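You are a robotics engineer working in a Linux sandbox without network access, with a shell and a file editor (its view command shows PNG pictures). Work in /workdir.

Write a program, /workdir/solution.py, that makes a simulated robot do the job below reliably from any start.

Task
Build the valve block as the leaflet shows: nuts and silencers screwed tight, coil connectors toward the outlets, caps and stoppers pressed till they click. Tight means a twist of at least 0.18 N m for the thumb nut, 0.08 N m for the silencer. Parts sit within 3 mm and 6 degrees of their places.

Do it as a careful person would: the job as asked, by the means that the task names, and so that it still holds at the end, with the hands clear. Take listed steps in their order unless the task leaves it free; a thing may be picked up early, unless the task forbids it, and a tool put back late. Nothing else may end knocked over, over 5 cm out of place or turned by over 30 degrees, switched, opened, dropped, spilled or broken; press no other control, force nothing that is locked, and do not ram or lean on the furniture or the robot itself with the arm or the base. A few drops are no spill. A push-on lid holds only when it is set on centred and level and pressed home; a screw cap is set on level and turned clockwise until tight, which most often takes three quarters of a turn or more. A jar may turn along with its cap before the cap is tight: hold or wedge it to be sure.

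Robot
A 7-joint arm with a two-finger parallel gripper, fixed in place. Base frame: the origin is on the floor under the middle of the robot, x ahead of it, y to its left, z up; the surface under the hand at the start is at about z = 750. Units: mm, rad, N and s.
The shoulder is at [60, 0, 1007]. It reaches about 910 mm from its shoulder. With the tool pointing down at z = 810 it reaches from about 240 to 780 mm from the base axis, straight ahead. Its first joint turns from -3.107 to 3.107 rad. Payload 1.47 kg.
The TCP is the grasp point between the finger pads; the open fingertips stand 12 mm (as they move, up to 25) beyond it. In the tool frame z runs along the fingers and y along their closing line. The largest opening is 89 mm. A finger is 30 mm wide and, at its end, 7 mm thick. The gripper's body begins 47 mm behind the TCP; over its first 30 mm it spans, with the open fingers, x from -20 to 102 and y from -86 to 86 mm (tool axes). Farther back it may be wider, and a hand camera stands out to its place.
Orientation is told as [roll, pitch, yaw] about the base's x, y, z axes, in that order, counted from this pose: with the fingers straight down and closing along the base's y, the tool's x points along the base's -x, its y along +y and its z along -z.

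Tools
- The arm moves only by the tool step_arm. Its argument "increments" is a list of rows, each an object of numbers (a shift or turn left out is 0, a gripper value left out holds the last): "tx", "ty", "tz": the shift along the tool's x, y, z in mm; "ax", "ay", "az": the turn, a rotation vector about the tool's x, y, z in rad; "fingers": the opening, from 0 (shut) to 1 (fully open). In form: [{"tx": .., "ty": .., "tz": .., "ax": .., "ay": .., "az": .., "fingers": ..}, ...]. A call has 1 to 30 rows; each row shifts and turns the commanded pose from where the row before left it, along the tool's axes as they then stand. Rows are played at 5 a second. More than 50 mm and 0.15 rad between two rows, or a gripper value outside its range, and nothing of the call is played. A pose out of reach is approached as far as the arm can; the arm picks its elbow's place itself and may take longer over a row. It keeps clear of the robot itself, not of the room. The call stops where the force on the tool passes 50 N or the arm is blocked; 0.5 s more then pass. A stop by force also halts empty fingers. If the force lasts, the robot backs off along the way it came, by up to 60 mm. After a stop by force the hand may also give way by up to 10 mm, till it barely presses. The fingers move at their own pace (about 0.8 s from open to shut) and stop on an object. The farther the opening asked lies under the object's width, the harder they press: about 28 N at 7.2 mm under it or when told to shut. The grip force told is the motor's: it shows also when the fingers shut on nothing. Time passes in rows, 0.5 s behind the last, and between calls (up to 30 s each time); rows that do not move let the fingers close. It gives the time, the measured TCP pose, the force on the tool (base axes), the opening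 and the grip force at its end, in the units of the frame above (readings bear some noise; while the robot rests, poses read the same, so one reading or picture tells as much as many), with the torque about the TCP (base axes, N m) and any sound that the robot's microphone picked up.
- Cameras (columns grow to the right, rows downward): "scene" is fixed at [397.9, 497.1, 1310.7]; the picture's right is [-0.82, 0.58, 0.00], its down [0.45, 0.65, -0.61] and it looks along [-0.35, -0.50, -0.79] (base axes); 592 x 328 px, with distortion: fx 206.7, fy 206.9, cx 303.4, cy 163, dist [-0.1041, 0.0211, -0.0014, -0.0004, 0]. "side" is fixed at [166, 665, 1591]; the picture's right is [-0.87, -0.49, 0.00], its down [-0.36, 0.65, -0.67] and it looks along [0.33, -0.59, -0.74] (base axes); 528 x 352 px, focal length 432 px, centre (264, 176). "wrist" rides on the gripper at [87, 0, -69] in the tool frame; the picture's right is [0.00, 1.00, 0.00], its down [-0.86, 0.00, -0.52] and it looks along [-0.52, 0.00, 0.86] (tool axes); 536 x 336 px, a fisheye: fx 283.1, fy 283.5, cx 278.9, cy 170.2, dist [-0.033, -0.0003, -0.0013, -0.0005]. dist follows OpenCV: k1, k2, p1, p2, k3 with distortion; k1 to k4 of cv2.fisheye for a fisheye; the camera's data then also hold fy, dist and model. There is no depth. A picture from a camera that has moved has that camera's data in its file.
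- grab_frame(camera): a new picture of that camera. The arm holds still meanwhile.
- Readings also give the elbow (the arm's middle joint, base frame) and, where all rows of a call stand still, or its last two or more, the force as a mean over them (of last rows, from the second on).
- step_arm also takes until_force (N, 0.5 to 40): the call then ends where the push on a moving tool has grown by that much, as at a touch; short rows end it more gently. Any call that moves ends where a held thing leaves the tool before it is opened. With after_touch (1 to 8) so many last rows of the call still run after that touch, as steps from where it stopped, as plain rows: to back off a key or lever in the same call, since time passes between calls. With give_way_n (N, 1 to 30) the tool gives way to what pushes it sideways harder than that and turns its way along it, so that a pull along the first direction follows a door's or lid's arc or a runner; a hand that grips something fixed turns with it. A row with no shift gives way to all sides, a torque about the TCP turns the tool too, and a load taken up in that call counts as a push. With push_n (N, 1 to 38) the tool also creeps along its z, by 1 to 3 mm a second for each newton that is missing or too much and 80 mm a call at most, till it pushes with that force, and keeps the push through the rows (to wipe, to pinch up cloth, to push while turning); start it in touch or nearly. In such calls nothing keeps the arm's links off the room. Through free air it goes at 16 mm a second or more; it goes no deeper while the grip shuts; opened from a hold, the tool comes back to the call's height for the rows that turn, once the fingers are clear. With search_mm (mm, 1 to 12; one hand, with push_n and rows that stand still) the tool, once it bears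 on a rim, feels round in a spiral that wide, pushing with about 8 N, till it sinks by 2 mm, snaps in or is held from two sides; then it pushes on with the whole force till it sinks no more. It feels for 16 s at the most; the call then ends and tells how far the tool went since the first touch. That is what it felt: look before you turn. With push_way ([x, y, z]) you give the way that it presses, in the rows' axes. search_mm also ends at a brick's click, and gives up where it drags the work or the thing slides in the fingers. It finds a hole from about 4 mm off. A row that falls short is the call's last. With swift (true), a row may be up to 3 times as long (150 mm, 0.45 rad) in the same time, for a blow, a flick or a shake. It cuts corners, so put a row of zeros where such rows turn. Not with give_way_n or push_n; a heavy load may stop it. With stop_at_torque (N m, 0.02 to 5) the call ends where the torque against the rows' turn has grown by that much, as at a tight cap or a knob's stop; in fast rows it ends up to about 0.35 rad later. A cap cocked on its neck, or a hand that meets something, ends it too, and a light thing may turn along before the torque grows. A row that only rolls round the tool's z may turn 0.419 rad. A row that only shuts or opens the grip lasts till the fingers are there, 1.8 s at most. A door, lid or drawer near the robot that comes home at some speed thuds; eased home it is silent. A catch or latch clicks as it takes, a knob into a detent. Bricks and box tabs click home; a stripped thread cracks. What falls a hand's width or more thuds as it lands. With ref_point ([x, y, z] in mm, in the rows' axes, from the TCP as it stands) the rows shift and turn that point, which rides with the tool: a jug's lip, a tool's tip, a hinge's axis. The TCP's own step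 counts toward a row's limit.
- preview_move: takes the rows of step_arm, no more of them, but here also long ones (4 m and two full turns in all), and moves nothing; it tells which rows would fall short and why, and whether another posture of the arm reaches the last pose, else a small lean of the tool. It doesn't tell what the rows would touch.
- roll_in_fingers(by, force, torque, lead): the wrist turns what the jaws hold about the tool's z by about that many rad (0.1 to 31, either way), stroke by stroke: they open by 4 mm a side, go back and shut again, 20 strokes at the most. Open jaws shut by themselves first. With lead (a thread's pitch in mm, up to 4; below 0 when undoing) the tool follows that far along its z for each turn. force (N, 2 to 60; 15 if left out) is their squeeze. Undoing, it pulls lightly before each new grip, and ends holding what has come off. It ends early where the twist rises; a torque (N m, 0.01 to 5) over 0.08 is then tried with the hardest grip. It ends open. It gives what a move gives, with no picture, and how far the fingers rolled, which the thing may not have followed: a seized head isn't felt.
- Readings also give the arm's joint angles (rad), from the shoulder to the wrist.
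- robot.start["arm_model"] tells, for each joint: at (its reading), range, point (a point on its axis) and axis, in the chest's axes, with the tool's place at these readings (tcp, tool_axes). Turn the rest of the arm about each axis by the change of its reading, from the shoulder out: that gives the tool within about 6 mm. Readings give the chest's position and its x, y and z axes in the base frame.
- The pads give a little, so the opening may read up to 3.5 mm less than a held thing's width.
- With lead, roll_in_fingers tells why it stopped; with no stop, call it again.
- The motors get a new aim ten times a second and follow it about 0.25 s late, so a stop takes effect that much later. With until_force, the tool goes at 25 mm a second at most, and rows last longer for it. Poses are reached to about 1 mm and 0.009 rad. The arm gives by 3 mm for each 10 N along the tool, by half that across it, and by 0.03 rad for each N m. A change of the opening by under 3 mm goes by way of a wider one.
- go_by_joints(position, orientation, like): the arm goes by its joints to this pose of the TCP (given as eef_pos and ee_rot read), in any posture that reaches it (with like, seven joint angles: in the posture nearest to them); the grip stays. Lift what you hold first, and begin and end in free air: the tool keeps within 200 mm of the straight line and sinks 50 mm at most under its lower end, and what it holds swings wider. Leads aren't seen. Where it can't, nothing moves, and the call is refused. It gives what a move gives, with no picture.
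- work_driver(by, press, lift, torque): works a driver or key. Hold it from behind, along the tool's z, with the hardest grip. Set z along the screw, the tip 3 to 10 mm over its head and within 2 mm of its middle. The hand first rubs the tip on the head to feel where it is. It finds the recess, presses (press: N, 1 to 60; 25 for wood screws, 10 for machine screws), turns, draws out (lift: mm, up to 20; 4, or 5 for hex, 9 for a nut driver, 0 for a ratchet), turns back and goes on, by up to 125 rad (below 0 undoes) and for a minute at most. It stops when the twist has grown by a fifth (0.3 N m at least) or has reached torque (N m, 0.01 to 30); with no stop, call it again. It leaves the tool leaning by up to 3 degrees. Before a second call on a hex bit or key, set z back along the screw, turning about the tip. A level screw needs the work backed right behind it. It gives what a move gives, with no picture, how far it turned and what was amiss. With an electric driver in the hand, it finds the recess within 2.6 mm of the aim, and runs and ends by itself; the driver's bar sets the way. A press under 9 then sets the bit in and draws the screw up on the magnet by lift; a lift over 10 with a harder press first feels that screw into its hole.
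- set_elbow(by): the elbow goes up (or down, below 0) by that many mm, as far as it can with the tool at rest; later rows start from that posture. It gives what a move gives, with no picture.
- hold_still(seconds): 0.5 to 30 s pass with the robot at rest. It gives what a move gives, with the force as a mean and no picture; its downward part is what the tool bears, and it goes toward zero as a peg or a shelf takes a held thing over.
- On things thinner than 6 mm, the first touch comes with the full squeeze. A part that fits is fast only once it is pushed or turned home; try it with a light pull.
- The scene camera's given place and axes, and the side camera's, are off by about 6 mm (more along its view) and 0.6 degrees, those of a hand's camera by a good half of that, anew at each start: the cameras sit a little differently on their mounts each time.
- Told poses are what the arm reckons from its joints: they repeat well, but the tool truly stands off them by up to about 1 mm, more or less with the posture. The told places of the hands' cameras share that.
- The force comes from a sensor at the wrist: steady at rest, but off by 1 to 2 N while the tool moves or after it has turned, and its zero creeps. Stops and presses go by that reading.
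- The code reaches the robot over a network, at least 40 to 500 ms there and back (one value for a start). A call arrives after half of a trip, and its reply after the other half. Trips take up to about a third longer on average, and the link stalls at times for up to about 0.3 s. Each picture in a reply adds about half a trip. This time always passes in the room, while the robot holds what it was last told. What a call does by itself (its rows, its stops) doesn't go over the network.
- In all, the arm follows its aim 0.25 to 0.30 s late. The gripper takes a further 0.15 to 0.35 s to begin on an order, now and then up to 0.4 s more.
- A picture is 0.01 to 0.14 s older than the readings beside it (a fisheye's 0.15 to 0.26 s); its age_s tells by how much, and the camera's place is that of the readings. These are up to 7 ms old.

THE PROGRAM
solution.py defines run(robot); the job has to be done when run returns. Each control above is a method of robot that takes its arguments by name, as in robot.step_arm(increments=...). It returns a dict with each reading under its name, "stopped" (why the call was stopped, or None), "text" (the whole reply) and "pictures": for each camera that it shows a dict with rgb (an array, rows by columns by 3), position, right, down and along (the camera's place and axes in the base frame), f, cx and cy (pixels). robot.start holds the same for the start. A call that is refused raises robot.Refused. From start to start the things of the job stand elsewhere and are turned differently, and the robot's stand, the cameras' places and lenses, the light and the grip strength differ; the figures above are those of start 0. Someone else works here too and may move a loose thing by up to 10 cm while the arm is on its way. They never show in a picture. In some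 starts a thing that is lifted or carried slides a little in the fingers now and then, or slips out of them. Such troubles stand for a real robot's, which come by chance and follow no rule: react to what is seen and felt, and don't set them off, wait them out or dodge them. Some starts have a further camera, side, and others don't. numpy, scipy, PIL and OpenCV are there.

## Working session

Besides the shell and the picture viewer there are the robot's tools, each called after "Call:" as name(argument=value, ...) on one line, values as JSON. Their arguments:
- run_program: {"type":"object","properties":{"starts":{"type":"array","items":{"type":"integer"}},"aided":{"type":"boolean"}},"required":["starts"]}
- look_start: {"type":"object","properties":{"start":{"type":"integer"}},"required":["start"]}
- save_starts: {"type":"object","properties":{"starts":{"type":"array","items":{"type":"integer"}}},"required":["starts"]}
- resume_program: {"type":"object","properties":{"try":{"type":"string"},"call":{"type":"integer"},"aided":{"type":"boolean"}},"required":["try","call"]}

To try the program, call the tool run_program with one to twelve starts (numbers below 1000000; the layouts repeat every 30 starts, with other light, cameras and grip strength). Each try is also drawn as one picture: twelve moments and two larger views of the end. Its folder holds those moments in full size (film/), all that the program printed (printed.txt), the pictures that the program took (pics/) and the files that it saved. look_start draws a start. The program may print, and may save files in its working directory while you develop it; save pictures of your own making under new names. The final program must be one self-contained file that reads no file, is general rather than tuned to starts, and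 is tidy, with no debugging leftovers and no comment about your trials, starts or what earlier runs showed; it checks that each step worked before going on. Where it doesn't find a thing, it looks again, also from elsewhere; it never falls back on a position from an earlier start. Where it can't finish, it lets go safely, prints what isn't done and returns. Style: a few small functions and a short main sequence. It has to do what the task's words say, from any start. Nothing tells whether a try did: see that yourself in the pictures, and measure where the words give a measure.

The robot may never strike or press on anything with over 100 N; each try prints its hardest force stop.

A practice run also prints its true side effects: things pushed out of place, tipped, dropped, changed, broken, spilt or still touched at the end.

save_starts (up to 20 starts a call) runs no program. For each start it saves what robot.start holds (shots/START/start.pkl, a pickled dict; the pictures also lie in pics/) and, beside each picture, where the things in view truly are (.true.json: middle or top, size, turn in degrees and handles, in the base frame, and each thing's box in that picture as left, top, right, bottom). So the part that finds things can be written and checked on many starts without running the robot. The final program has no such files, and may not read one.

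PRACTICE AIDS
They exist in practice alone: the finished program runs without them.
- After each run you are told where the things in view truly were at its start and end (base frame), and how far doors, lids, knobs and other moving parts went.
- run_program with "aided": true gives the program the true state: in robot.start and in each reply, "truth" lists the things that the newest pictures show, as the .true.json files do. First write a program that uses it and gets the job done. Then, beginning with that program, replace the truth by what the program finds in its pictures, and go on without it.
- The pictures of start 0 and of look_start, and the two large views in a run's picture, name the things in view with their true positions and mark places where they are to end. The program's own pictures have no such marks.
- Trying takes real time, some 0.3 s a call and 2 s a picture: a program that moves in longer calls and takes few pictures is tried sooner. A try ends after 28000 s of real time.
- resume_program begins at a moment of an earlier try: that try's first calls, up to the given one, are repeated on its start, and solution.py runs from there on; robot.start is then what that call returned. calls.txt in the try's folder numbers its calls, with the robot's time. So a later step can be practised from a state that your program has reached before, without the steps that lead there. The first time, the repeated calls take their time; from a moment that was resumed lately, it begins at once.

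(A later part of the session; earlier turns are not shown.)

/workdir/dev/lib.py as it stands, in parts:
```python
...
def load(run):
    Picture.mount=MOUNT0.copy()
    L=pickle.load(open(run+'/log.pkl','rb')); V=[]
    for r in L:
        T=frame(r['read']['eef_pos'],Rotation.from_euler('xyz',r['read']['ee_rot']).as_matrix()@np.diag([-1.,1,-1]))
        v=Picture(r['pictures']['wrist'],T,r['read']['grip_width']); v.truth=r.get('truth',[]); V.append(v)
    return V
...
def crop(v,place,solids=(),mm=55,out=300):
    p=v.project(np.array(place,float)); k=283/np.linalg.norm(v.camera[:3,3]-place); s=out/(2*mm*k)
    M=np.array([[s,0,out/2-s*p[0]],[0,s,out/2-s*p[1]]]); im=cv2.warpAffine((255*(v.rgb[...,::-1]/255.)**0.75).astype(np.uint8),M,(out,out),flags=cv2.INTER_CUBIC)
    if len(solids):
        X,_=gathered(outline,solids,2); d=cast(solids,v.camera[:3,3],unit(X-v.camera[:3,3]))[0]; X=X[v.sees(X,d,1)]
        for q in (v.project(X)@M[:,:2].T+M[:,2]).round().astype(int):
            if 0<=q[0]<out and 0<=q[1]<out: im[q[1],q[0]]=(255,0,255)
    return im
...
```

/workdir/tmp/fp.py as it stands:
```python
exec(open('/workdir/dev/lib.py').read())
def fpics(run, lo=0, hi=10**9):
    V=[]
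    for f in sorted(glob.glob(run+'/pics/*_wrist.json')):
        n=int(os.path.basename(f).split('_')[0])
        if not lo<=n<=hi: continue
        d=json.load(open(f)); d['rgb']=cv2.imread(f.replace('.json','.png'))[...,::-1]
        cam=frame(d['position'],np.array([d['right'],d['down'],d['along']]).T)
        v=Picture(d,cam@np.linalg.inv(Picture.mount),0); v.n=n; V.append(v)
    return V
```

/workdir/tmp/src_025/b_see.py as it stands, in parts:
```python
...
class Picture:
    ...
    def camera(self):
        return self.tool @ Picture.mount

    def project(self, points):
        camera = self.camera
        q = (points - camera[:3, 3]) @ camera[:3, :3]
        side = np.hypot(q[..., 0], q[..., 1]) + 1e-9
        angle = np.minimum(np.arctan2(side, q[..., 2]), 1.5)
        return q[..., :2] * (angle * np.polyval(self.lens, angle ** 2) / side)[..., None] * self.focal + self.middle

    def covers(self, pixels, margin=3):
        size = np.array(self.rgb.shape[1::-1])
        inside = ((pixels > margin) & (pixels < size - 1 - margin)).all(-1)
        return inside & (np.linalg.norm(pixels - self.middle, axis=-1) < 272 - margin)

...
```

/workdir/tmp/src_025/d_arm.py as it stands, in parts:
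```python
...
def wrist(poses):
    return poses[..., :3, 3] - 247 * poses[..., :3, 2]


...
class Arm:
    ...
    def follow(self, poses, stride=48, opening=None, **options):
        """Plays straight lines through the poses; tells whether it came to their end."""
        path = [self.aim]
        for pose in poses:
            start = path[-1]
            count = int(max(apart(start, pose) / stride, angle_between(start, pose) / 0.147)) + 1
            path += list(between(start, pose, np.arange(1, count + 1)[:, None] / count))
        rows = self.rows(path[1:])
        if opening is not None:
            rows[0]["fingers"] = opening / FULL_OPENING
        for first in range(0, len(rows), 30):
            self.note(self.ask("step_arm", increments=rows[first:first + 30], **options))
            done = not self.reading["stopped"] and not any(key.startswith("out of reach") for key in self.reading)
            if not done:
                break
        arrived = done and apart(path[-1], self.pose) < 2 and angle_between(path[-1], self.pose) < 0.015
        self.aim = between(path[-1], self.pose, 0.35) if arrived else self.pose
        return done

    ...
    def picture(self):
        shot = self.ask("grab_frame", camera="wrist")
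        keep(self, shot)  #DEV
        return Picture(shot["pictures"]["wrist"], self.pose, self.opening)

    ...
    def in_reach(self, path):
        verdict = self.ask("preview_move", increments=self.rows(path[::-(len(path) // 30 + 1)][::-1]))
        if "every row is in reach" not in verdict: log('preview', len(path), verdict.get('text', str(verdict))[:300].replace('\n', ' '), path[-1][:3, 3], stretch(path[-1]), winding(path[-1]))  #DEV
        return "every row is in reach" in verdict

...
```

```bash
cd /workdir && awk '{print $1":"$2":"$4}' runs/026_start221/calls.txt | sed 's/step_arm/S/g; s/preview_move/p/g; s/grab_frame/G/g' | grep -v ':p$' | awk -F: '$2>850' | tr '\n' ' ' | fold -w 200; python3 - <<'E'
import json,glob
for f in sorted(glob.glob('/workdir/shots/*/pics/*wrist.true.json'))[:1]:
    print(f); print(open(f).read()[:1500])
E
```

```text
297:850.1:S 298:850.2:G 300:854.6:S 301:854.7:G 303:858.1:S 304:858.2:G 306:862.1:S 307:862.1:G 308:865.0:S 309:866.3:S 310:867.7:S 312:871.8:S 313:876.3:S 314:877.7:S 315:879.1:S 316:882.3:S 317:885.
4:go_by_joints 319:888.3:S 320:888.4:G 322:890.9:S 323:891.0:G 325:893.5:S 326:893.6:G 327:895.9:S 328:897.2:S 329:898.4:S 331:903.5:S 332:908.2:S 333:910.1:S 334:911.3:S 335:912.9:S 336:915.8:S 337:9
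16.6:S 338:916.7:G 340:919.6:S 341:919.6:G 343:922.8:S 344:922.9:G 346:925.4:S 347:925.5:G 349:928.6:S 350:928.7:G 352:935.9:S 353:936.0:G 354:938.5:S 355:939.8:S 356:941.0:S 358:944.1:S 359:951.0:S 3
60:952.2:S 361:953.5:S 362:953.5:G 364:956.0:S 365:956.0:G 367:959.4:S 368:959.5:G 370:963.0:S 371:963.1:G 373:965.9:S 374:965.9:G 376:968.3:S 377:968.3:G 379:974.3:S 380:974.3:G 382:980.2:S 383:980.3
:G 384:983.2:S 385:985.2:S 386:986.6:S 388:989.7:S 389:994.4:S 390:995.6:S 391:997.1:S 393:999.1:S 394:999.1:G 396:1001.9:S 397:1002.0:G 398:1005.3:S 399:1007.1:go_by_joints 401:1010.2:S 402:1010.3:G 
403:1012.6:S 404:1014.6:S 405:1015.8:S 407:1019.5:S 408:1026.2:S 409:1027.0:S 410:1028.6:S 411:1029.9:S 412:1029.9:G 414:1032.6:S 415:1032.7:G 417:1035.4:S 418:1035.5:G 420:1038.6:S 421:1038.7:G 423:1
041.5:S 424:1041.5:G 426:1046.2:S 427:1046.3:G 428:1049.0:S 429:1051.0:S 430:1052.4:S 432:1057.6:S 433:1062.2:S 434:1063.4:S 435:1064.8:S 437:1067.5:S 438:1067.5:G 440:1070.3:S 441:1070.4:G 443:1076.0
:S 444:1076.1:G 445:1078.5:S 446:1079.9:S 447:1081.1:S 449:1086.3:S 450:1090.2:S 451:1109.7:S 452:1111.7:S 453:1113.0:S 454:1113.0:G 456:1115.8:S 457:1115.9:G 459:1118.7:S 460:1118.7:G 462:1122.9:S 46
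3:1123.0:G 465:1126.3:S 466:1126.3:G 468:1131.2:S 469:1131.2:G 470:1134.0:S 471:1136.0:S 472:1137.5:S 474:1141.7:S 475:1146.3:S 476:1147.5:S 477:1148.8:S 478:1152.2:S 479:1154.5:go_by_joints 481:1157.
5:S 482:1157.5:G 484:1160.2:S 485:1160.2:G 487:1163.0:S 488:1163.0:G 489:1165.4:S 490:1167.4:S 491:1168.6:S 493:1173.1:S 494:1179.8:S 495:1180.8:S 496:1182.0:S 497:1183.3:S 498:1183.3:G 500:1186.0:S 5
01:1186.1:G 503:1188.8:S 504:1188.9:G 506:1191.9:S 507:1191.9:G 509:1194.7:S 510:1194.8:G 512:1197.4:S 513:1197.5:G 515:1203.4:S 516:1203.5:G 518:1206.3:S 519:1206.4:G 521:1210.2:S 522:1210.2:G 524:12
17.4:S 525:1217.5:G 527:1220.9:S 528:1220.9:G 530:1224.4:S 531:1224.4:G 532:1226.6:S 533:1228.0:S 534:1229.4:S 536:1232.5:S 537:1236.9:S 538:1238.1:S 539:1239.3:S 540:1240.8:S 541:1243.6:S 542:1244.6:
S 543:1244.7:G 545:1247.2:S 546:1247.2:G 548:1249.6:S 549:1249.6:G 551:1253.0:S 552:1253.0:G 554:1255.8:S 555:1255.8:G 557:1259.1:S 558:1259.1:G 559:1261.3:S 560:1262.9:S 561:1264.2:S 563:1267.9:S 564
:1272.2:S 565:1273.4:S 566:1274.7:S 567:1276.1:S 568:1278.9:S 569:1279.8:S 570:1279.8:G 572:1282.3:S 573:1282.3:G 575:1284.7:S 576:1284.8:G 578:1288.3:S 579:1288.4:G 581:1290.9:S 582:1291.0:G 584:1294
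.2:S 585:1294.2:G 586:1296.3:S 587:1297.6:S 588:1298.8:S 590:1303.2:S 591:1307.5:S 592:1308.8:S 593:1310.0:S 594:1311.4:S 595:1314.2:S 596:1315.1:S 597:1315.1:G 599:1317.6:S 600:1317.7:G 602:1320.0:S 
603:1320.1:G 605:1324.1:S 606:1324.2:G 608:1327.6:S 609:1327.7:G 611:1332.0:S 612:1332.0:G 613:1334.2:S 614:1335.6:S 615:1336.8:S 617:1340.5:S 618:1345.2:S 619:1346.4:S 620:1347.7:S 622:1349.7:S 623:1
349.8:G 625:1352.3:S 626:1352.4:G 628:1355.0:S 629:1355.1:G 630:1357.2:S 631:1358.8:S 632:1360.0:S 634:1364.2:S 635:1368.5:S 636:1369.7:S 637:1370.9:S 638:1372.4:S 639:1375.2:S 640:1376.2:S 641:1376.3
:G 643:1378.8:S 644:1378.8:G 646:1381.2:S 647:1381.2:G 649:1384.2:S 650:1384.3:G 652:1388.2:S 653:1388.3:G 655:1391.2:S 656:1391.2:G 658:1396.6:S 659:1396.7:G 661:1399.6:S 662:1399.6:G 664:1402.4:S 66
5:1402.5:G 666:1408.4:S /workdir/shots/0/pics/000_wrist.true.json
{"time_s": 0.0, "things": [{"name": "valve cartridge", "centre": [739.0, 156.0, 784.0], "size": [24.0, 24.0, 68.0], "yaw": 25.0, "tilt": 0, "foot_top_z": [750.0, 818.0], "box": [354, 240, 372, 271]}, {"name": "solenoid coil", "centre": [467.0, -18.0, 765.0], "size": [30.0, 42.0, 30.0], "yaw": 116.0, "tilt": 0, "foot_top_z": [750.0, 780.0], "box": [251, 91, 280, 126]}, {"name": "valve cartridge", "centre": [490.0, 300.0, 789.0], "size": [24.0, 24.0, 68.0], "yaw": -97.0, "tilt": 3, "foot_top_z": [755.0, 824.0], "box": [455, 127, 483, 151]}, {"name": "solenoid coil", "centre": [607.0, -321.0, 781.0], "size": [30.0, 42.0, 30.0], "yaw": 50.0, "tilt": 0, "foot_top_z": [766.0, 796.0], "box": [92, 180, 117, 209]}, {"name": "valve cartridge", "centre": [546.0, 454.0, 784.0], "size": [24.0, 24.0, 68.0], "yaw": -108.0, "tilt": 0, "foot_top_z": [750.0, 818.0], "box": [501, 157, 524, 180]}, {"name": "solenoid coil", "centre": [467.0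, -108.0, 765.0], "size": [30.0, 42.0, 30.0], "yaw": 156.0, "tilt": 0, "foot_top_z": [750.0, 780.0], "box": [184, 94, 220, 128]}, {"name": "valve cartridge", "centre": [787.0, 384.0, 784.0], "size": [24.0, 24.0, 68.0], "yaw": 79.0, "tilt": 0, "foot_top_z": [750.0, 818.0], "box": [439, 245, 461, 275]}, {"name": "solenoid coil", "centre": [537.0, -233.0, 781.0], "size": [30.0, 42.0, 30.0], "yaw": 16.0, "tilt": 0, "foot_top_z": [766.0, 796.0], "box": [121, 147, 150, 176]}, {"name": "retaining plate", "centre": [651.0, 5.0, 769.0], "size": [280.0, 34.0, 6.0], "yaw"
```

View /workdir/runs/026_start221/film.png

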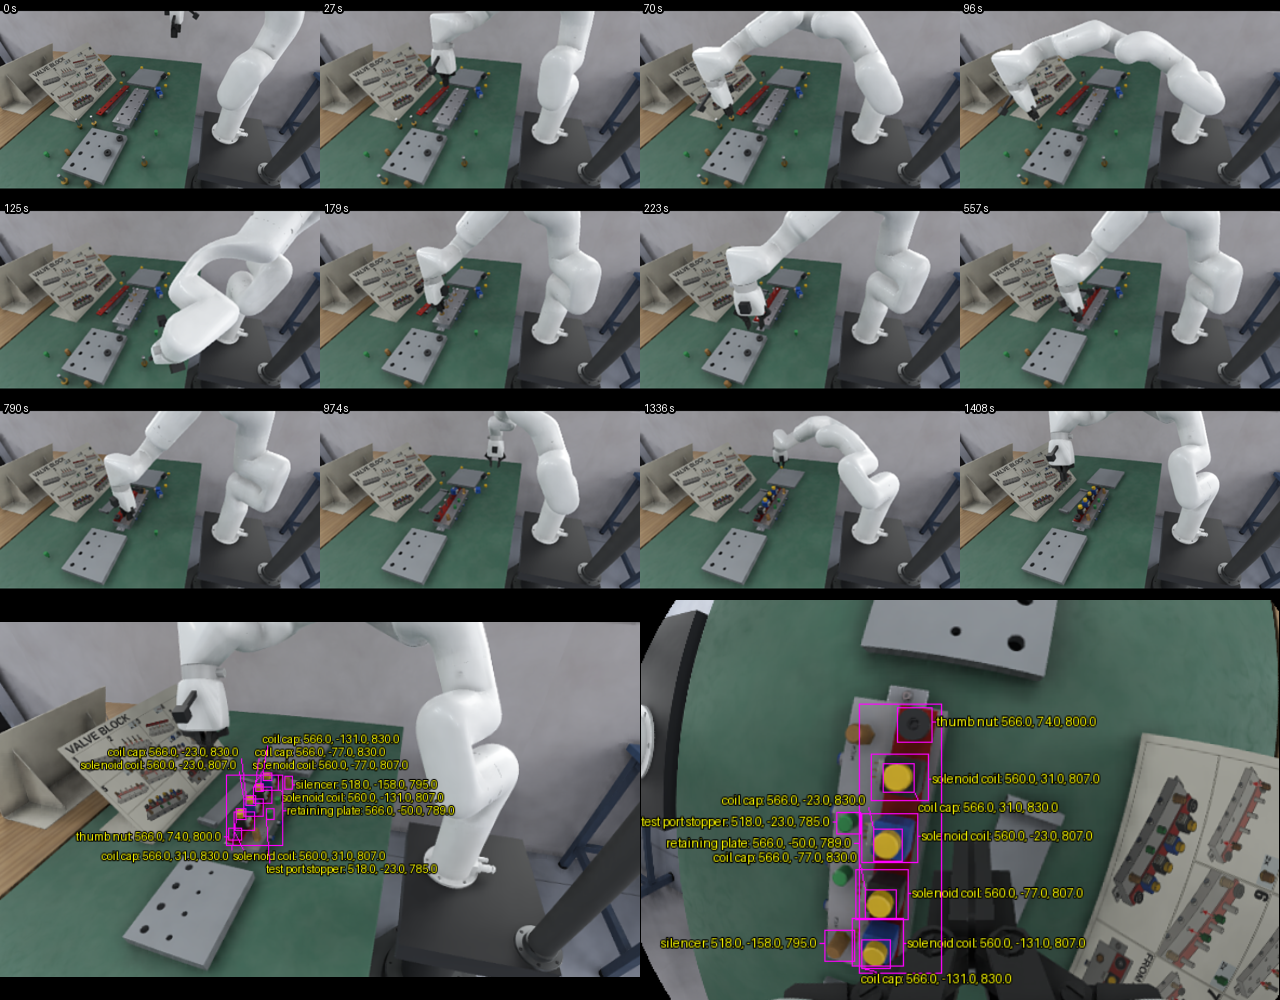

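```bash
cd /workdir && python3 - <<'E'
import json,glob
for s in range(30):
    seen={}
    for f in glob.glob(f'/workdir/shots/{s}/pics/*.true.json'):
        for t in json.load(open(f))['things']:
            if t['name']=='solenoid coil' and t['tilt']>10: seen[tuple(t['centre'])]=(t['yaw'],t['tilt'],t['size'])
    if seen: print(s,seen)
E
cat > tmp/x.py <<'E'
exec(open('/workdir/tmp/fp.py').read())
V=fpics('runs/026_start221',0,9999)
print([v.n for v in V][-70:])
rows=[]
for P in ([560,-23,807],[560,-131,807]):
    P=np.array(P,float)
    c=[v for v in V[-45:] if v.covers(v.project(P),30) and (v.camera[0,3]<P[0]-60)]
    c.sort(key=lambda v:np.linalg.norm(v.camera[:3,3]-P))
    ims=[]
    for v in c[:5]:
        im=crop(v,P,(),35,300); cv2.putText(im,str(v.n),(3,15),0,0.5,(0,255,255)); ims.append(im)
    rows.append(np.hstack(ims))
P=np.array([454,-391,767.])
c=[v for v in V if v.covers(v.project(P),30) and v.n<400]
c.sort(key=lambda v:np.linalg.norm(v.camera[:3,3]-P))
rows.append(np.hstack([cv2.putText(crop(v,P,(),40,300),str(v.n),(3,15),0,0.5,(0,255,255)) for v in c[:5]]))
cv2.imwrite('tmp/m221.png',np.vstack(rows))
E
python3 tmp/x.py
```

```text
1 {(585.0, -163.0, 778.0): (-72.0, 27, [30.0, 42.0, 30.0])}
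4 {(610.0, -366.0, 767.0): (144.0, 34, [30.0, 42.0, 30.0])}
7 {(744.0, -151.0, 771.0): (6.0, 90, [30.0, 42.0, 30.0])}
8 {(623.0, -458.0, 765.0): (-38.0, 90, [30.0, 42.0, 30.0])}
11 {(454.0, -391.0, 767.0): (-95.0, 39, [30.0, 42.0, 30.0]), (459.0, -226.0, 765.0): (-153.0, 90, [30.0, 42.0, 30.0])}
14 {(654.0, -348.0, 765.0): (46.0, 90, [30.0, 42.0, 30.0]), (496.0, -127.0, 771.0): (20.0, 90, [30.0, 42.0, 30.0])}
18 {(606.0, -153.0, 765.0): (-132.0, 90, [30.0, 42.0, 30.0])}
19 {(638.0, -160.0, 765.0): (164.0, 90, [30.0, 42.0, 30.0]), (621.0, -447.0, 765.0): (-47.0, 90, [30.0, 42.0, 30.0])}
20 {(572.0, -224.0, 767.0): (46.0, 14, [30.0, 42.0, 30.0])}
24 {(634.0, -161.0, 765.0): (66.0, 90, [30.0, 42.0, 30.0]), (645.0, -432.0, 765.0): (0.0, 90, [30.0, 42.0, 30.0])}
25 {(404.0, -188.0, 771.0): (-135.0, 28, [30.0, 42.0, 30.0])}
29 {(590.0, -235.0, 765.0): (-25.0, 90, [30.0, 42.0, 30.0])}
[406, 409, 412, 415, 418, 422, 425, 436, 439, 444, 455, 458, 461, 464, 467, 470, 481, 484, 487, 498, 501, 504, 507, 510, 513, 527, 530, 533, 543, 546, 549, 552, 555, 558, 562, 565, 568, 571, 574, 577, 589, 592, 595, 598, 601, 604, 617, 620, 623, 626, 629, 632, 644, 647, 650, 653, 656, 659, 671, 674, 677, 689, 692, 695, 698, 701, 704, 707, 710, 713]Traceback (most recent call last):
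  File "/workdir/tmp/x.py", line 17, in <module>
    cv2.imwrite('tmp/m221.png',np.vstack(rows))
                               ~~~~~~~~~^^^^^^
    return _nx.concatenate(arrs, 0, dtype=dtype, casting=casting)
           ~~~~~~~~~~~~~~~^^^^^^^^^^^^^^^^^^^^^^^^^^^^^^^^^^^^^^^
ValueError: all the input array dimensions except for the concatenation axis must match exactly, but along dimension 1, the array at index 0 has size 900 and the array at index 2 has size 1500
```

View /workdir/tmp/m221.png

```text
The path /workdir/tmp/m221.png does not exist. Please provide a valid path.
```

```bash
cd /workdir && cat > tmp/x.py <<'E'
exec(open('/workdir/tmp/fp.py').read())
V=fpics('runs/026_start221',0,9999)
def row(P,W,mm):
    P=np.array(P,float)
    c=[v for v in W if v.covers(v.project(P),30)]
    c.sort(key=lambda v:np.linalg.norm(v.camera[:3,3]-P))
    ims=[cv2.putText(crop(v,P,(),mm,300),str(v.n),(3,15),0,0.5,(0,255,255)) for v in c[:5]]
    return np.hstack(ims+[ims[0]*0]*(5-len(ims)))
rows=[row([560,-23,807],[v for v in V if 440<v.n<590],35),row([560,-131,807],[v for v in V if 530<v.n<640],35),row([454,-391,767],[v for v in V if v.n<385],40),row([459,-226,765],[v for v in V if v.n<520],40)]
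cv2.imwrite('tmp/m221.png',np.vstack(rows))
E
python3 tmp/x.py; python3 - <<'E'
import json,glob
for s in (11,):
    seen={}
    for f in glob.glob(f'/workdir/shots/{s}/pics/*.true.json'):
        for t in json.load(open(f))['things']:
            if t['name']=='solenoid coil': seen[tuple(t['centre'])]=t
    for t in seen.values(): print(t)
E
```

```text
{'name': 'solenoid coil', 'centre': [757.0, -359.0, 765.0], 'size': [30.0, 42.0, 30.0], 'yaw': -147.0, 'tilt': 0, 'foot_top_z': [750.0, 780.0], 'box': [154, 144, 163, 153]}
{'name': 'solenoid coil', 'centre': [427.0, -181.0, 765.0], 'size': [30.0, 42.0, 30.0], 'yaw': -141.0, 'tilt': 0, 'foot_top_z': [750.0, 780.0], 'box': [205, 161, 215, 172]}
{'name': 'solenoid coil', 'centre': [454.0, -391.0, 767.0], 'size': [30.0, 42.0, 30.0], 'yaw': -95.0, 'tilt': 39, 'foot_top_z': [742.0, 792.0], 'box': [212, 139, 222, 148]}
{'name': 'solenoid coil', 'centre': [459.0, -226.0, 765.0], 'size': [30.0, 42.0, 30.0], 'yaw': -153.0, 'tilt': 90, 'foot_top_z': [750.0, 780.0], 'box': [202, 156, 212, 167]}
```

View /workdir/tmp/m221.png

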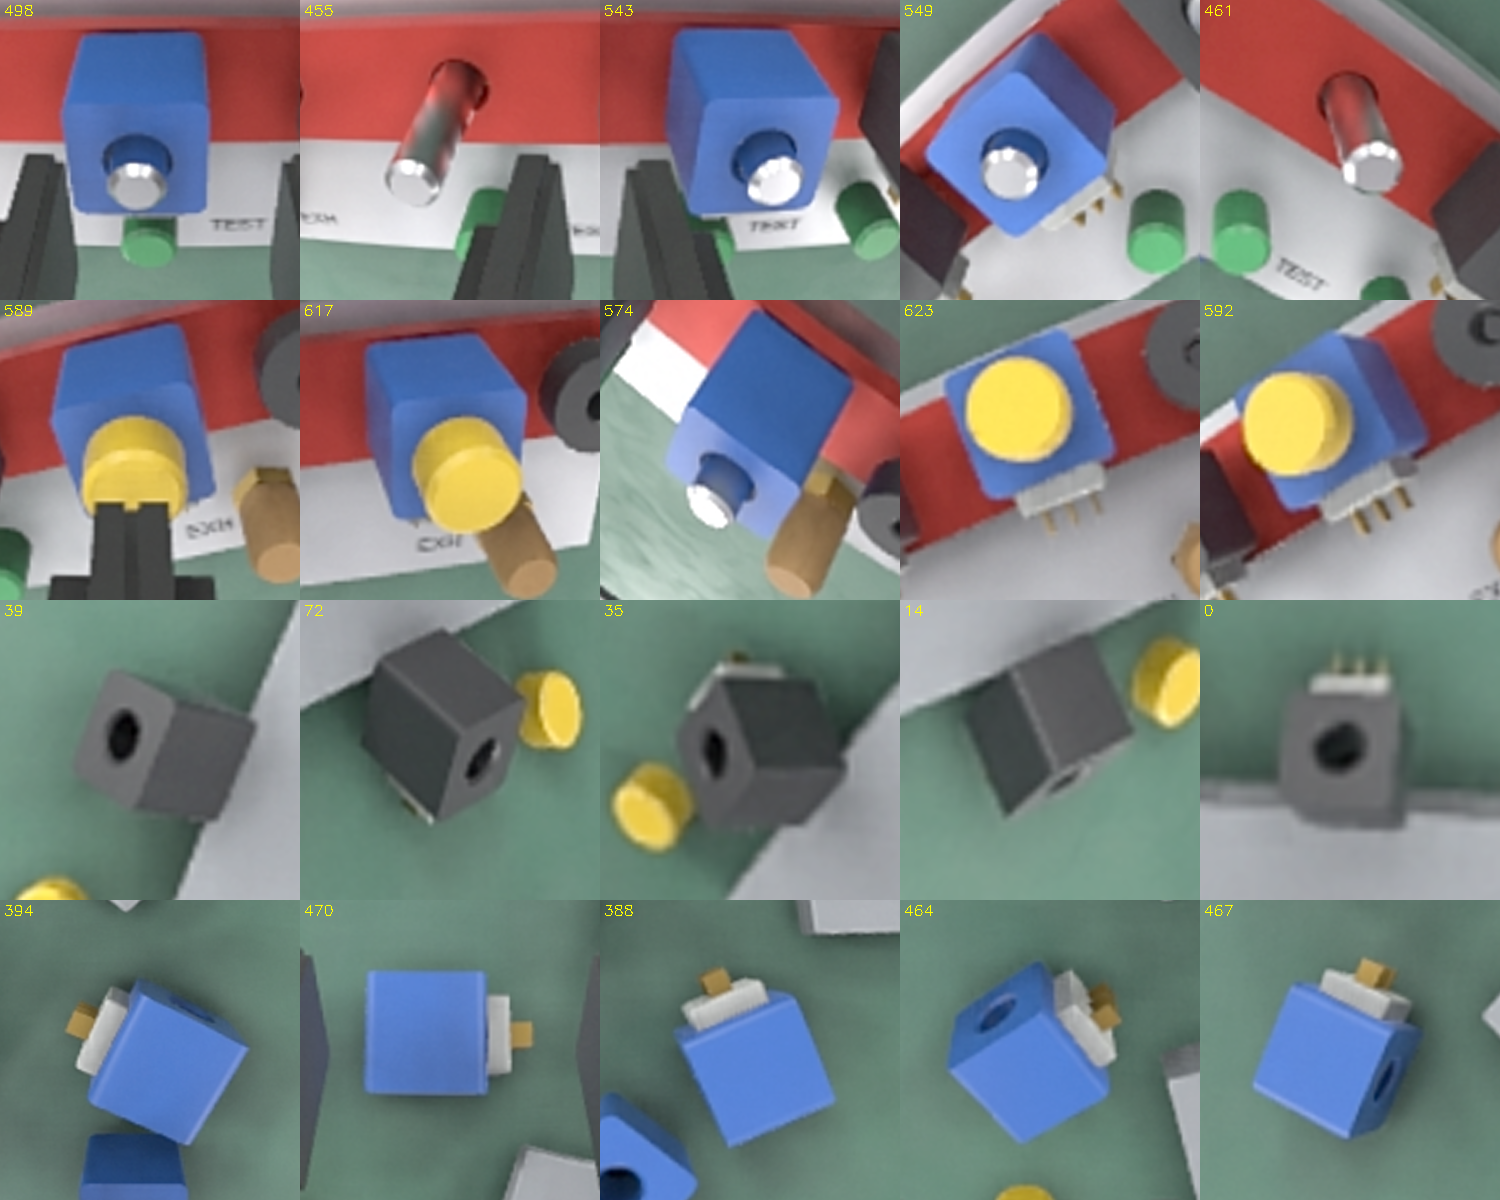

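```bash
cd /workdir && for d in runs/0{12,14,15,16,17,19,23}_*; do s=${d##*start}; l=$((s%30)); case $l in 7|8|11|14|18|19|24|29) echo "== $d layout $l"; grep -h "SITS? .* coil" $d/log.txt | sed 's/.*SITS? //; s/\[[^]]*\] turn.*TRUE/TRUE/' | awk '!s[$0]++' | head -4;; esac; done
```

```text
== runs/012_start67 layout 7
== runs/012_start68 layout 8
== runs/012_start71 layout 11
== runs/014_start101 layout 11
== runs/014_start74 layout 14
== runs/014_start78 layout 18
== runs/014_start97 layout 7
== runs/016_start14 layout 14
== runs/017_start127 layout 7
blue coil TRUE noid coil [610.0, -82.0, 807.0] y-90.0 t0
black coil TRUE noid coil [610.0, -27.0, 807.0] y-90.0 t0
blue coil TRUE noid coil [610.0, 27.0, 807.0] y-90.0 t0
black coil TRUE noid coil [609.0, 81.0, 807.0] y-90.0 t0
== runs/017_start131 layout 11
blue coil TRUE noid coil [560.0, -131.0, 807.0] y-90.0 t0
black coil TRUE noid coil [560.0, -77.0, 807.0] y-90.0 t0
blue coil TRUE noid coil [560.0, -23.0, 807.0] y-90.0 t0
black coil TRUE noid coil [560.0, 31.0, 807.0] y-90.0 t0
== runs/017_start134 layout 14
blue coil TRUE noid coil [559.0, -31.0, 807.0] y-90.0 t0
black coil TRUE noid coil [559.0, 23.0, 807.0] y-90.0 t0
blue coil TRUE noid coil [561.0, 77.0, 807.0] y-90.0 t0
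black coil TRUE noid coil [560.0, 131.0, 807.0] y-90.0 t0
== runs/019_start131 layout 11
blue coil TRUE noid coil [560.0, -131.0, 807.0] y-90.0 t0
black coil TRUE noid coil [560.0, -77.0, 807.0] y-90.0 t0
blue coil TRUE noid coil [560.0, -23.0, 807.0] y-89.0 t0
black coil TRUE noid coil [560.0, 31.0, 807.0] y-90.0 t0
== runs/019_start158 layout 8
blue coil TRUE noid coil [560.0, -81.0, 807.0] y-90.0 t0
black coil TRUE noid coil [560.0, -27.0, 807.0] y-90.0 t0
blue coil TRUE noid coil [560.0, 27.0, 807.0] y-90.0 t0
black coil TRUE noid coil [560.0, 81.0, 807.0] y-90.0 t0
== runs/019_start168 layout 18
blue coil TRUE noid coil [560.0, -81.0, 807.0] y-90.0 t0
black coil TRUE noid coil [560.0, -27.0, 807.0] y-90.0 t0
blue coil TRUE noid coil [560.0, 27.0, 807.0] y-90.0 t0
black coil TRUE noid coil [560.0, 81.0, 807.0] y-90.0 t0
== runs/023_start169 layout 19
blue coil TRUE noid coil [560.0, -81.0, 807.0] y-90.0 t0
black coil TRUE noid coil [559.0, -27.0, 807.0] y-90.0 t0
blue coil TRUE noid coil [560.0, 27.0, 807.0] y-90.0 t0
black coil TRUE noid coil [560.0, 81.0, 807.0] y-90.0 t0
== runs/023_start174 layout 24
blue coil TRUE noid coil [560.0, -81.0, 807.0] y-90.0 t0
black coil TRUE noid coil [560.0, -27.0, 807.0] y-90.0 t0
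blue coil TRUE noid coil [560.0, 27.0, 807.0] y-90.0 t0
black coil TRUE noid coil [561.0, 81.0, 807.0] y-93.0 t0
== runs/023_start179 layout 29
blue coil TRUE noid coil [561.0, 119.0, 807.0] y-90.0 t0
black coil TRUE noid coil [560.0, 173.0, 807.0] y-90.0 t0
blue coil TRUE noid coil [560.0, 227.0, 807.0] y-90.0 t0
black coil TRUE noid coil [560.0, 281.0, 807.0] y-90.0 t0
```

```bash
cd /workdir && cat > tmp/x.py <<'E'
exec(open('/workdir/tmp/fp.py').read())
V=fpics('runs/026_start221',385,500)
ims=[]
for v in V:
    im=cv2.resize((255*(v.rgb[...,::-1]/255.)**0.75).astype(np.uint8),None,fx=0.7,fy=0.7,interpolation=cv2.INTER_AREA)
    ims.append(cv2.putText(im,str(v.n),(3,15),0,0.5,(0,255,255)))
    print(v.n, v.tool[:3,3], v.tool[:3,2], v.tool[:3,1])
while len(ims)%4: ims.append(ims[0]*0)
cv2.imwrite('tmp/m221.png',np.vstack([np.hstack(ims[i:i+4]) for i in range(0,len(ims),4)]))
E
python3 tmp/x.py; grep -n "blue coil" runs/019_start131/log.txt | cut -c1-220
```

```text
385 [451.28 -79.32 869.79] [ 0.37 -0.11 -0.92] [-0.28 -0.96 -0.  ]
388 [ 410.4  -180.22  859.84] [ 0.1  -0.02 -0.99] [-0.22 -0.98  0.  ]
391 [ 382.55 -127.66  862.23] [-0.11 -0.1  -0.99] [ 0.68 -0.74 -0.  ]
394 [ 430.52 -185.03  817.99] [-0.   -0.01 -1.  ] [-0.77 -0.63  0.01]
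403 [ 565.31 -130.4   865.84] [-0.  0. -1.] [-0. -1. -0.]
406 [ 517.94 -129.17  890.76] [ 0.39 -0.   -0.92] [-0.01 -1.   -0.  ]
409 [505.38 -84.34 904.16] [-0.08 -0.12 -0.99] [ 0.82 -0.58  0.  ]
412 [ 459.19 -388.38  867.77] [-0.02 -0.15 -0.99] [ 0.99 -0.17  0.  ]
415 [ 489.04 -473.71  854.78] [ 0.24  0.31 -0.92] [ 0.79 -0.61  0.  ]
418 [ 376.71 -424.51  854.68] [ 0.07  0.39 -0.92] [ 0.99 -0.17  0.  ]
422 [ 385.05 -398.69  867.91] [-0.01  0.15 -0.99] [-1.   -0.07 -0.  ]
425 [ 453.16 -389.28  831.98] [ 0.33 -0.02 -0.94] [-0.09 -1.   -0.  ]
436 [ 372.4  -375.6   861.05] [-0.15  0.03 -0.99] [-0.16 -0.99 -0.  ]
439 [ 286.4  -407.05  849.08] [ 0.31 -0.23 -0.92] [-0.6 -0.8  0. ]
444 [ 370.81 -376.02  817.82] [ 0. -0. -1.] [-0.19 -0.98  0.  ]
455 [566.12 -75.59 862.73] [ 0. -0. -1.] [ 0. -1.  0.]
458 [518.12 -79.61 890.83] [ 0.39  0.04 -0.92] [ 0.09 -1.   -0.01]
461 [526.99 -11.51 903.8 ] [-0.12 -0.08 -0.99] [ 0.55 -0.84 -0.  ]
464 [ 455.01 -221.71  862.69] [-0.06 -0.14 -0.99] [ 0.92 -0.39  0.  ]
467 [ 465.02 -313.35  850.72] [ 0.3   0.25 -0.92] [ 0.64 -0.77 -0.  ]
470 [ 463.26 -237.12  818.91] [-0.18  0.75 -0.64] [ 0.97  0.23 -0.  ]
481 [411.89 339.77 861.92] [-0.13 -0.07 -0.99] [ 0.5  -0.87 -0.  ]
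484 [365.19 261.72 849.11] [ 0.39  0.02 -0.92] [ 0.04 -1.   -0.  ]
487 [410.57 338.3  817.57] [ 0.  0. -1.] [0.83 0.56 0.  ]
498 [565.5  -29.51 861.76] [-0.01  0.   -1.  ] [-0. -1. -0.]
35:[45] seed 0.63 3 [ 454.03 -232.23  772.  ] [('blue coil', 1202)] [('blue coil', 1361, 0.57)]
38:[45] seed 0.62 3 [ 434.03 -188.23  760.  ] [('blue coil', 1041)] [('blue coil', 1156, 0.61)]
53:[63] parts {'cartridge': 4, 'thumb nut': 2, 'silencer': 2, 'stopper': 2, 'blue coil': 2, 'black coil': 2, 'cap': 4}
412:[944] refit blue coil [ 430.81 -186.26  765.  ] moved [ 0.19 -0.27  0.  ] st 0 q 0.577 TRUE noid coil [427.0, -181.0, 765.0] y-141.0 t0
413:[944] grasp blue coil cost 10.198 w 30.0 42.0 direct True lean -0.0 stretch 340.249 wind 0.424
422:[958] TROUBLE the fingers do not hold the blue coil
432:[978] seed 0.55 3 [ 430.9 -186.4  760. ] [('blue coil', 1334)] [('blue coil', 1486, 0.66)]
437:[985] refit blue coil [ 430.55 -181.97  765.  ] moved [0.42 0.16 0.  ] st 0 q 0.609 TRUE noid coil [426.0, -177.0, 765.0] y-140.0 t0
438:[985] grasp blue coil cost 10.452 w 30.0 42.0 direct True lean -0.0 stretch 338.117 wind 0.403
448:[999] hold blue coil true off [-6.13  0.7   0.4 ] tilt 0
459:[1015] SITS? blue coil [-0.22 -0.1  -0.12] turn 0.051 q 0.538 TRUE noid coil [560.0, -131.0, 807.0] y-90.0 t0
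520:[1105] refit blue coil [ 453.68 -227.52  765.  ] moved [-0.21  0.16  0.  ] st 2 q 0.666 TRUE noid coil [459.0, -226.0, 765.0] y-153.0 t90
521:[1105] grasp blue coil cost 238.783 w 30.0 42.0 direct False lean 0.0 stretch 379.106 wind -0.75
532:[1121] hold blue coil true off [2.82 5.18 0.2 ] tilt 90
545:[1143] refit blue coil [ 370.5  -383.57  765.  ] moved [ 0.5  -0.33  0.  ] st 2 q 0.657 TRUE noid coil [374.0, -379.0, 765.0] y-124.0 t90
546:[1143] grasp blue coil cost 164.721 w 30.0 42.0 direct False lean 50.0 stretch 405.219 wind 1.7
557:[1159] hold blue coil true off [0.52 0.02 5.67] tilt 90
570:[1181] refit blue coil [ 390.01 -364.73  765.  ] moved [ 0.01 -1.49  0.  ] st 1 q 0.58 TRUE noid coil [390.0, -364.0, 771.0] y102.0 t90
571:[1181] grasp blue coil cost 74.525 w 30.0 42.0 direct False lean 50.0 stretch 357.455 wind -1.465
585:[1202] hold blue coil true off [ 3.37  5.19 -0.31] tilt 0
594:[1214] refit blue coil [ 370.07 -383.97  765.  ] moved [ 0.07 -0.72  0.  ] st 0 q 0.607 TRUE noid coil [374.0, -379.0, 765.0] y146.0 t0
595:[1214] grasp blue coil cost 11.466 w 30.0 42.0 direct True lean 0.0 stretch 418.581 wind 1.285
605:[1232] hold blue coil true off [-6.86  0.05 -0.  ] tilt 0
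618:[1265] SITS? blue coil [ 0.02 -0.02  0.22] turn 0.284 q 0.529 TRUE noid coil [560.0, -23.0, 807.0] y-89.0 t0
688:[1363] SITS? blue coil [-0.3  -0.47 -0.  ] turn 0.41 q 0.523 TRUE noid coil [560.0, -131.0, 807.0] y-90.0 t0
690:[1363] SITS? blue coil [-0.08 -0.55 -0.22] turn 0.909 q 0.562 TRUE noid coil [560.0, -23.0, 807.0] y-89.0 t0
861:[1570] SITS? blue coil [-0.35 -0.5  -0.27] turn 0.026 q 0.4 TRUE noid coil [560.0, -131.0, 807.0] y-90.0 t0
863:[1570] SITS? blue coil [-0.05 -0.29 -0.12] turn 0.346 q 0.424 TRUE noid coil [560.0, -23.0, 807.0] y-89.0 t0
```

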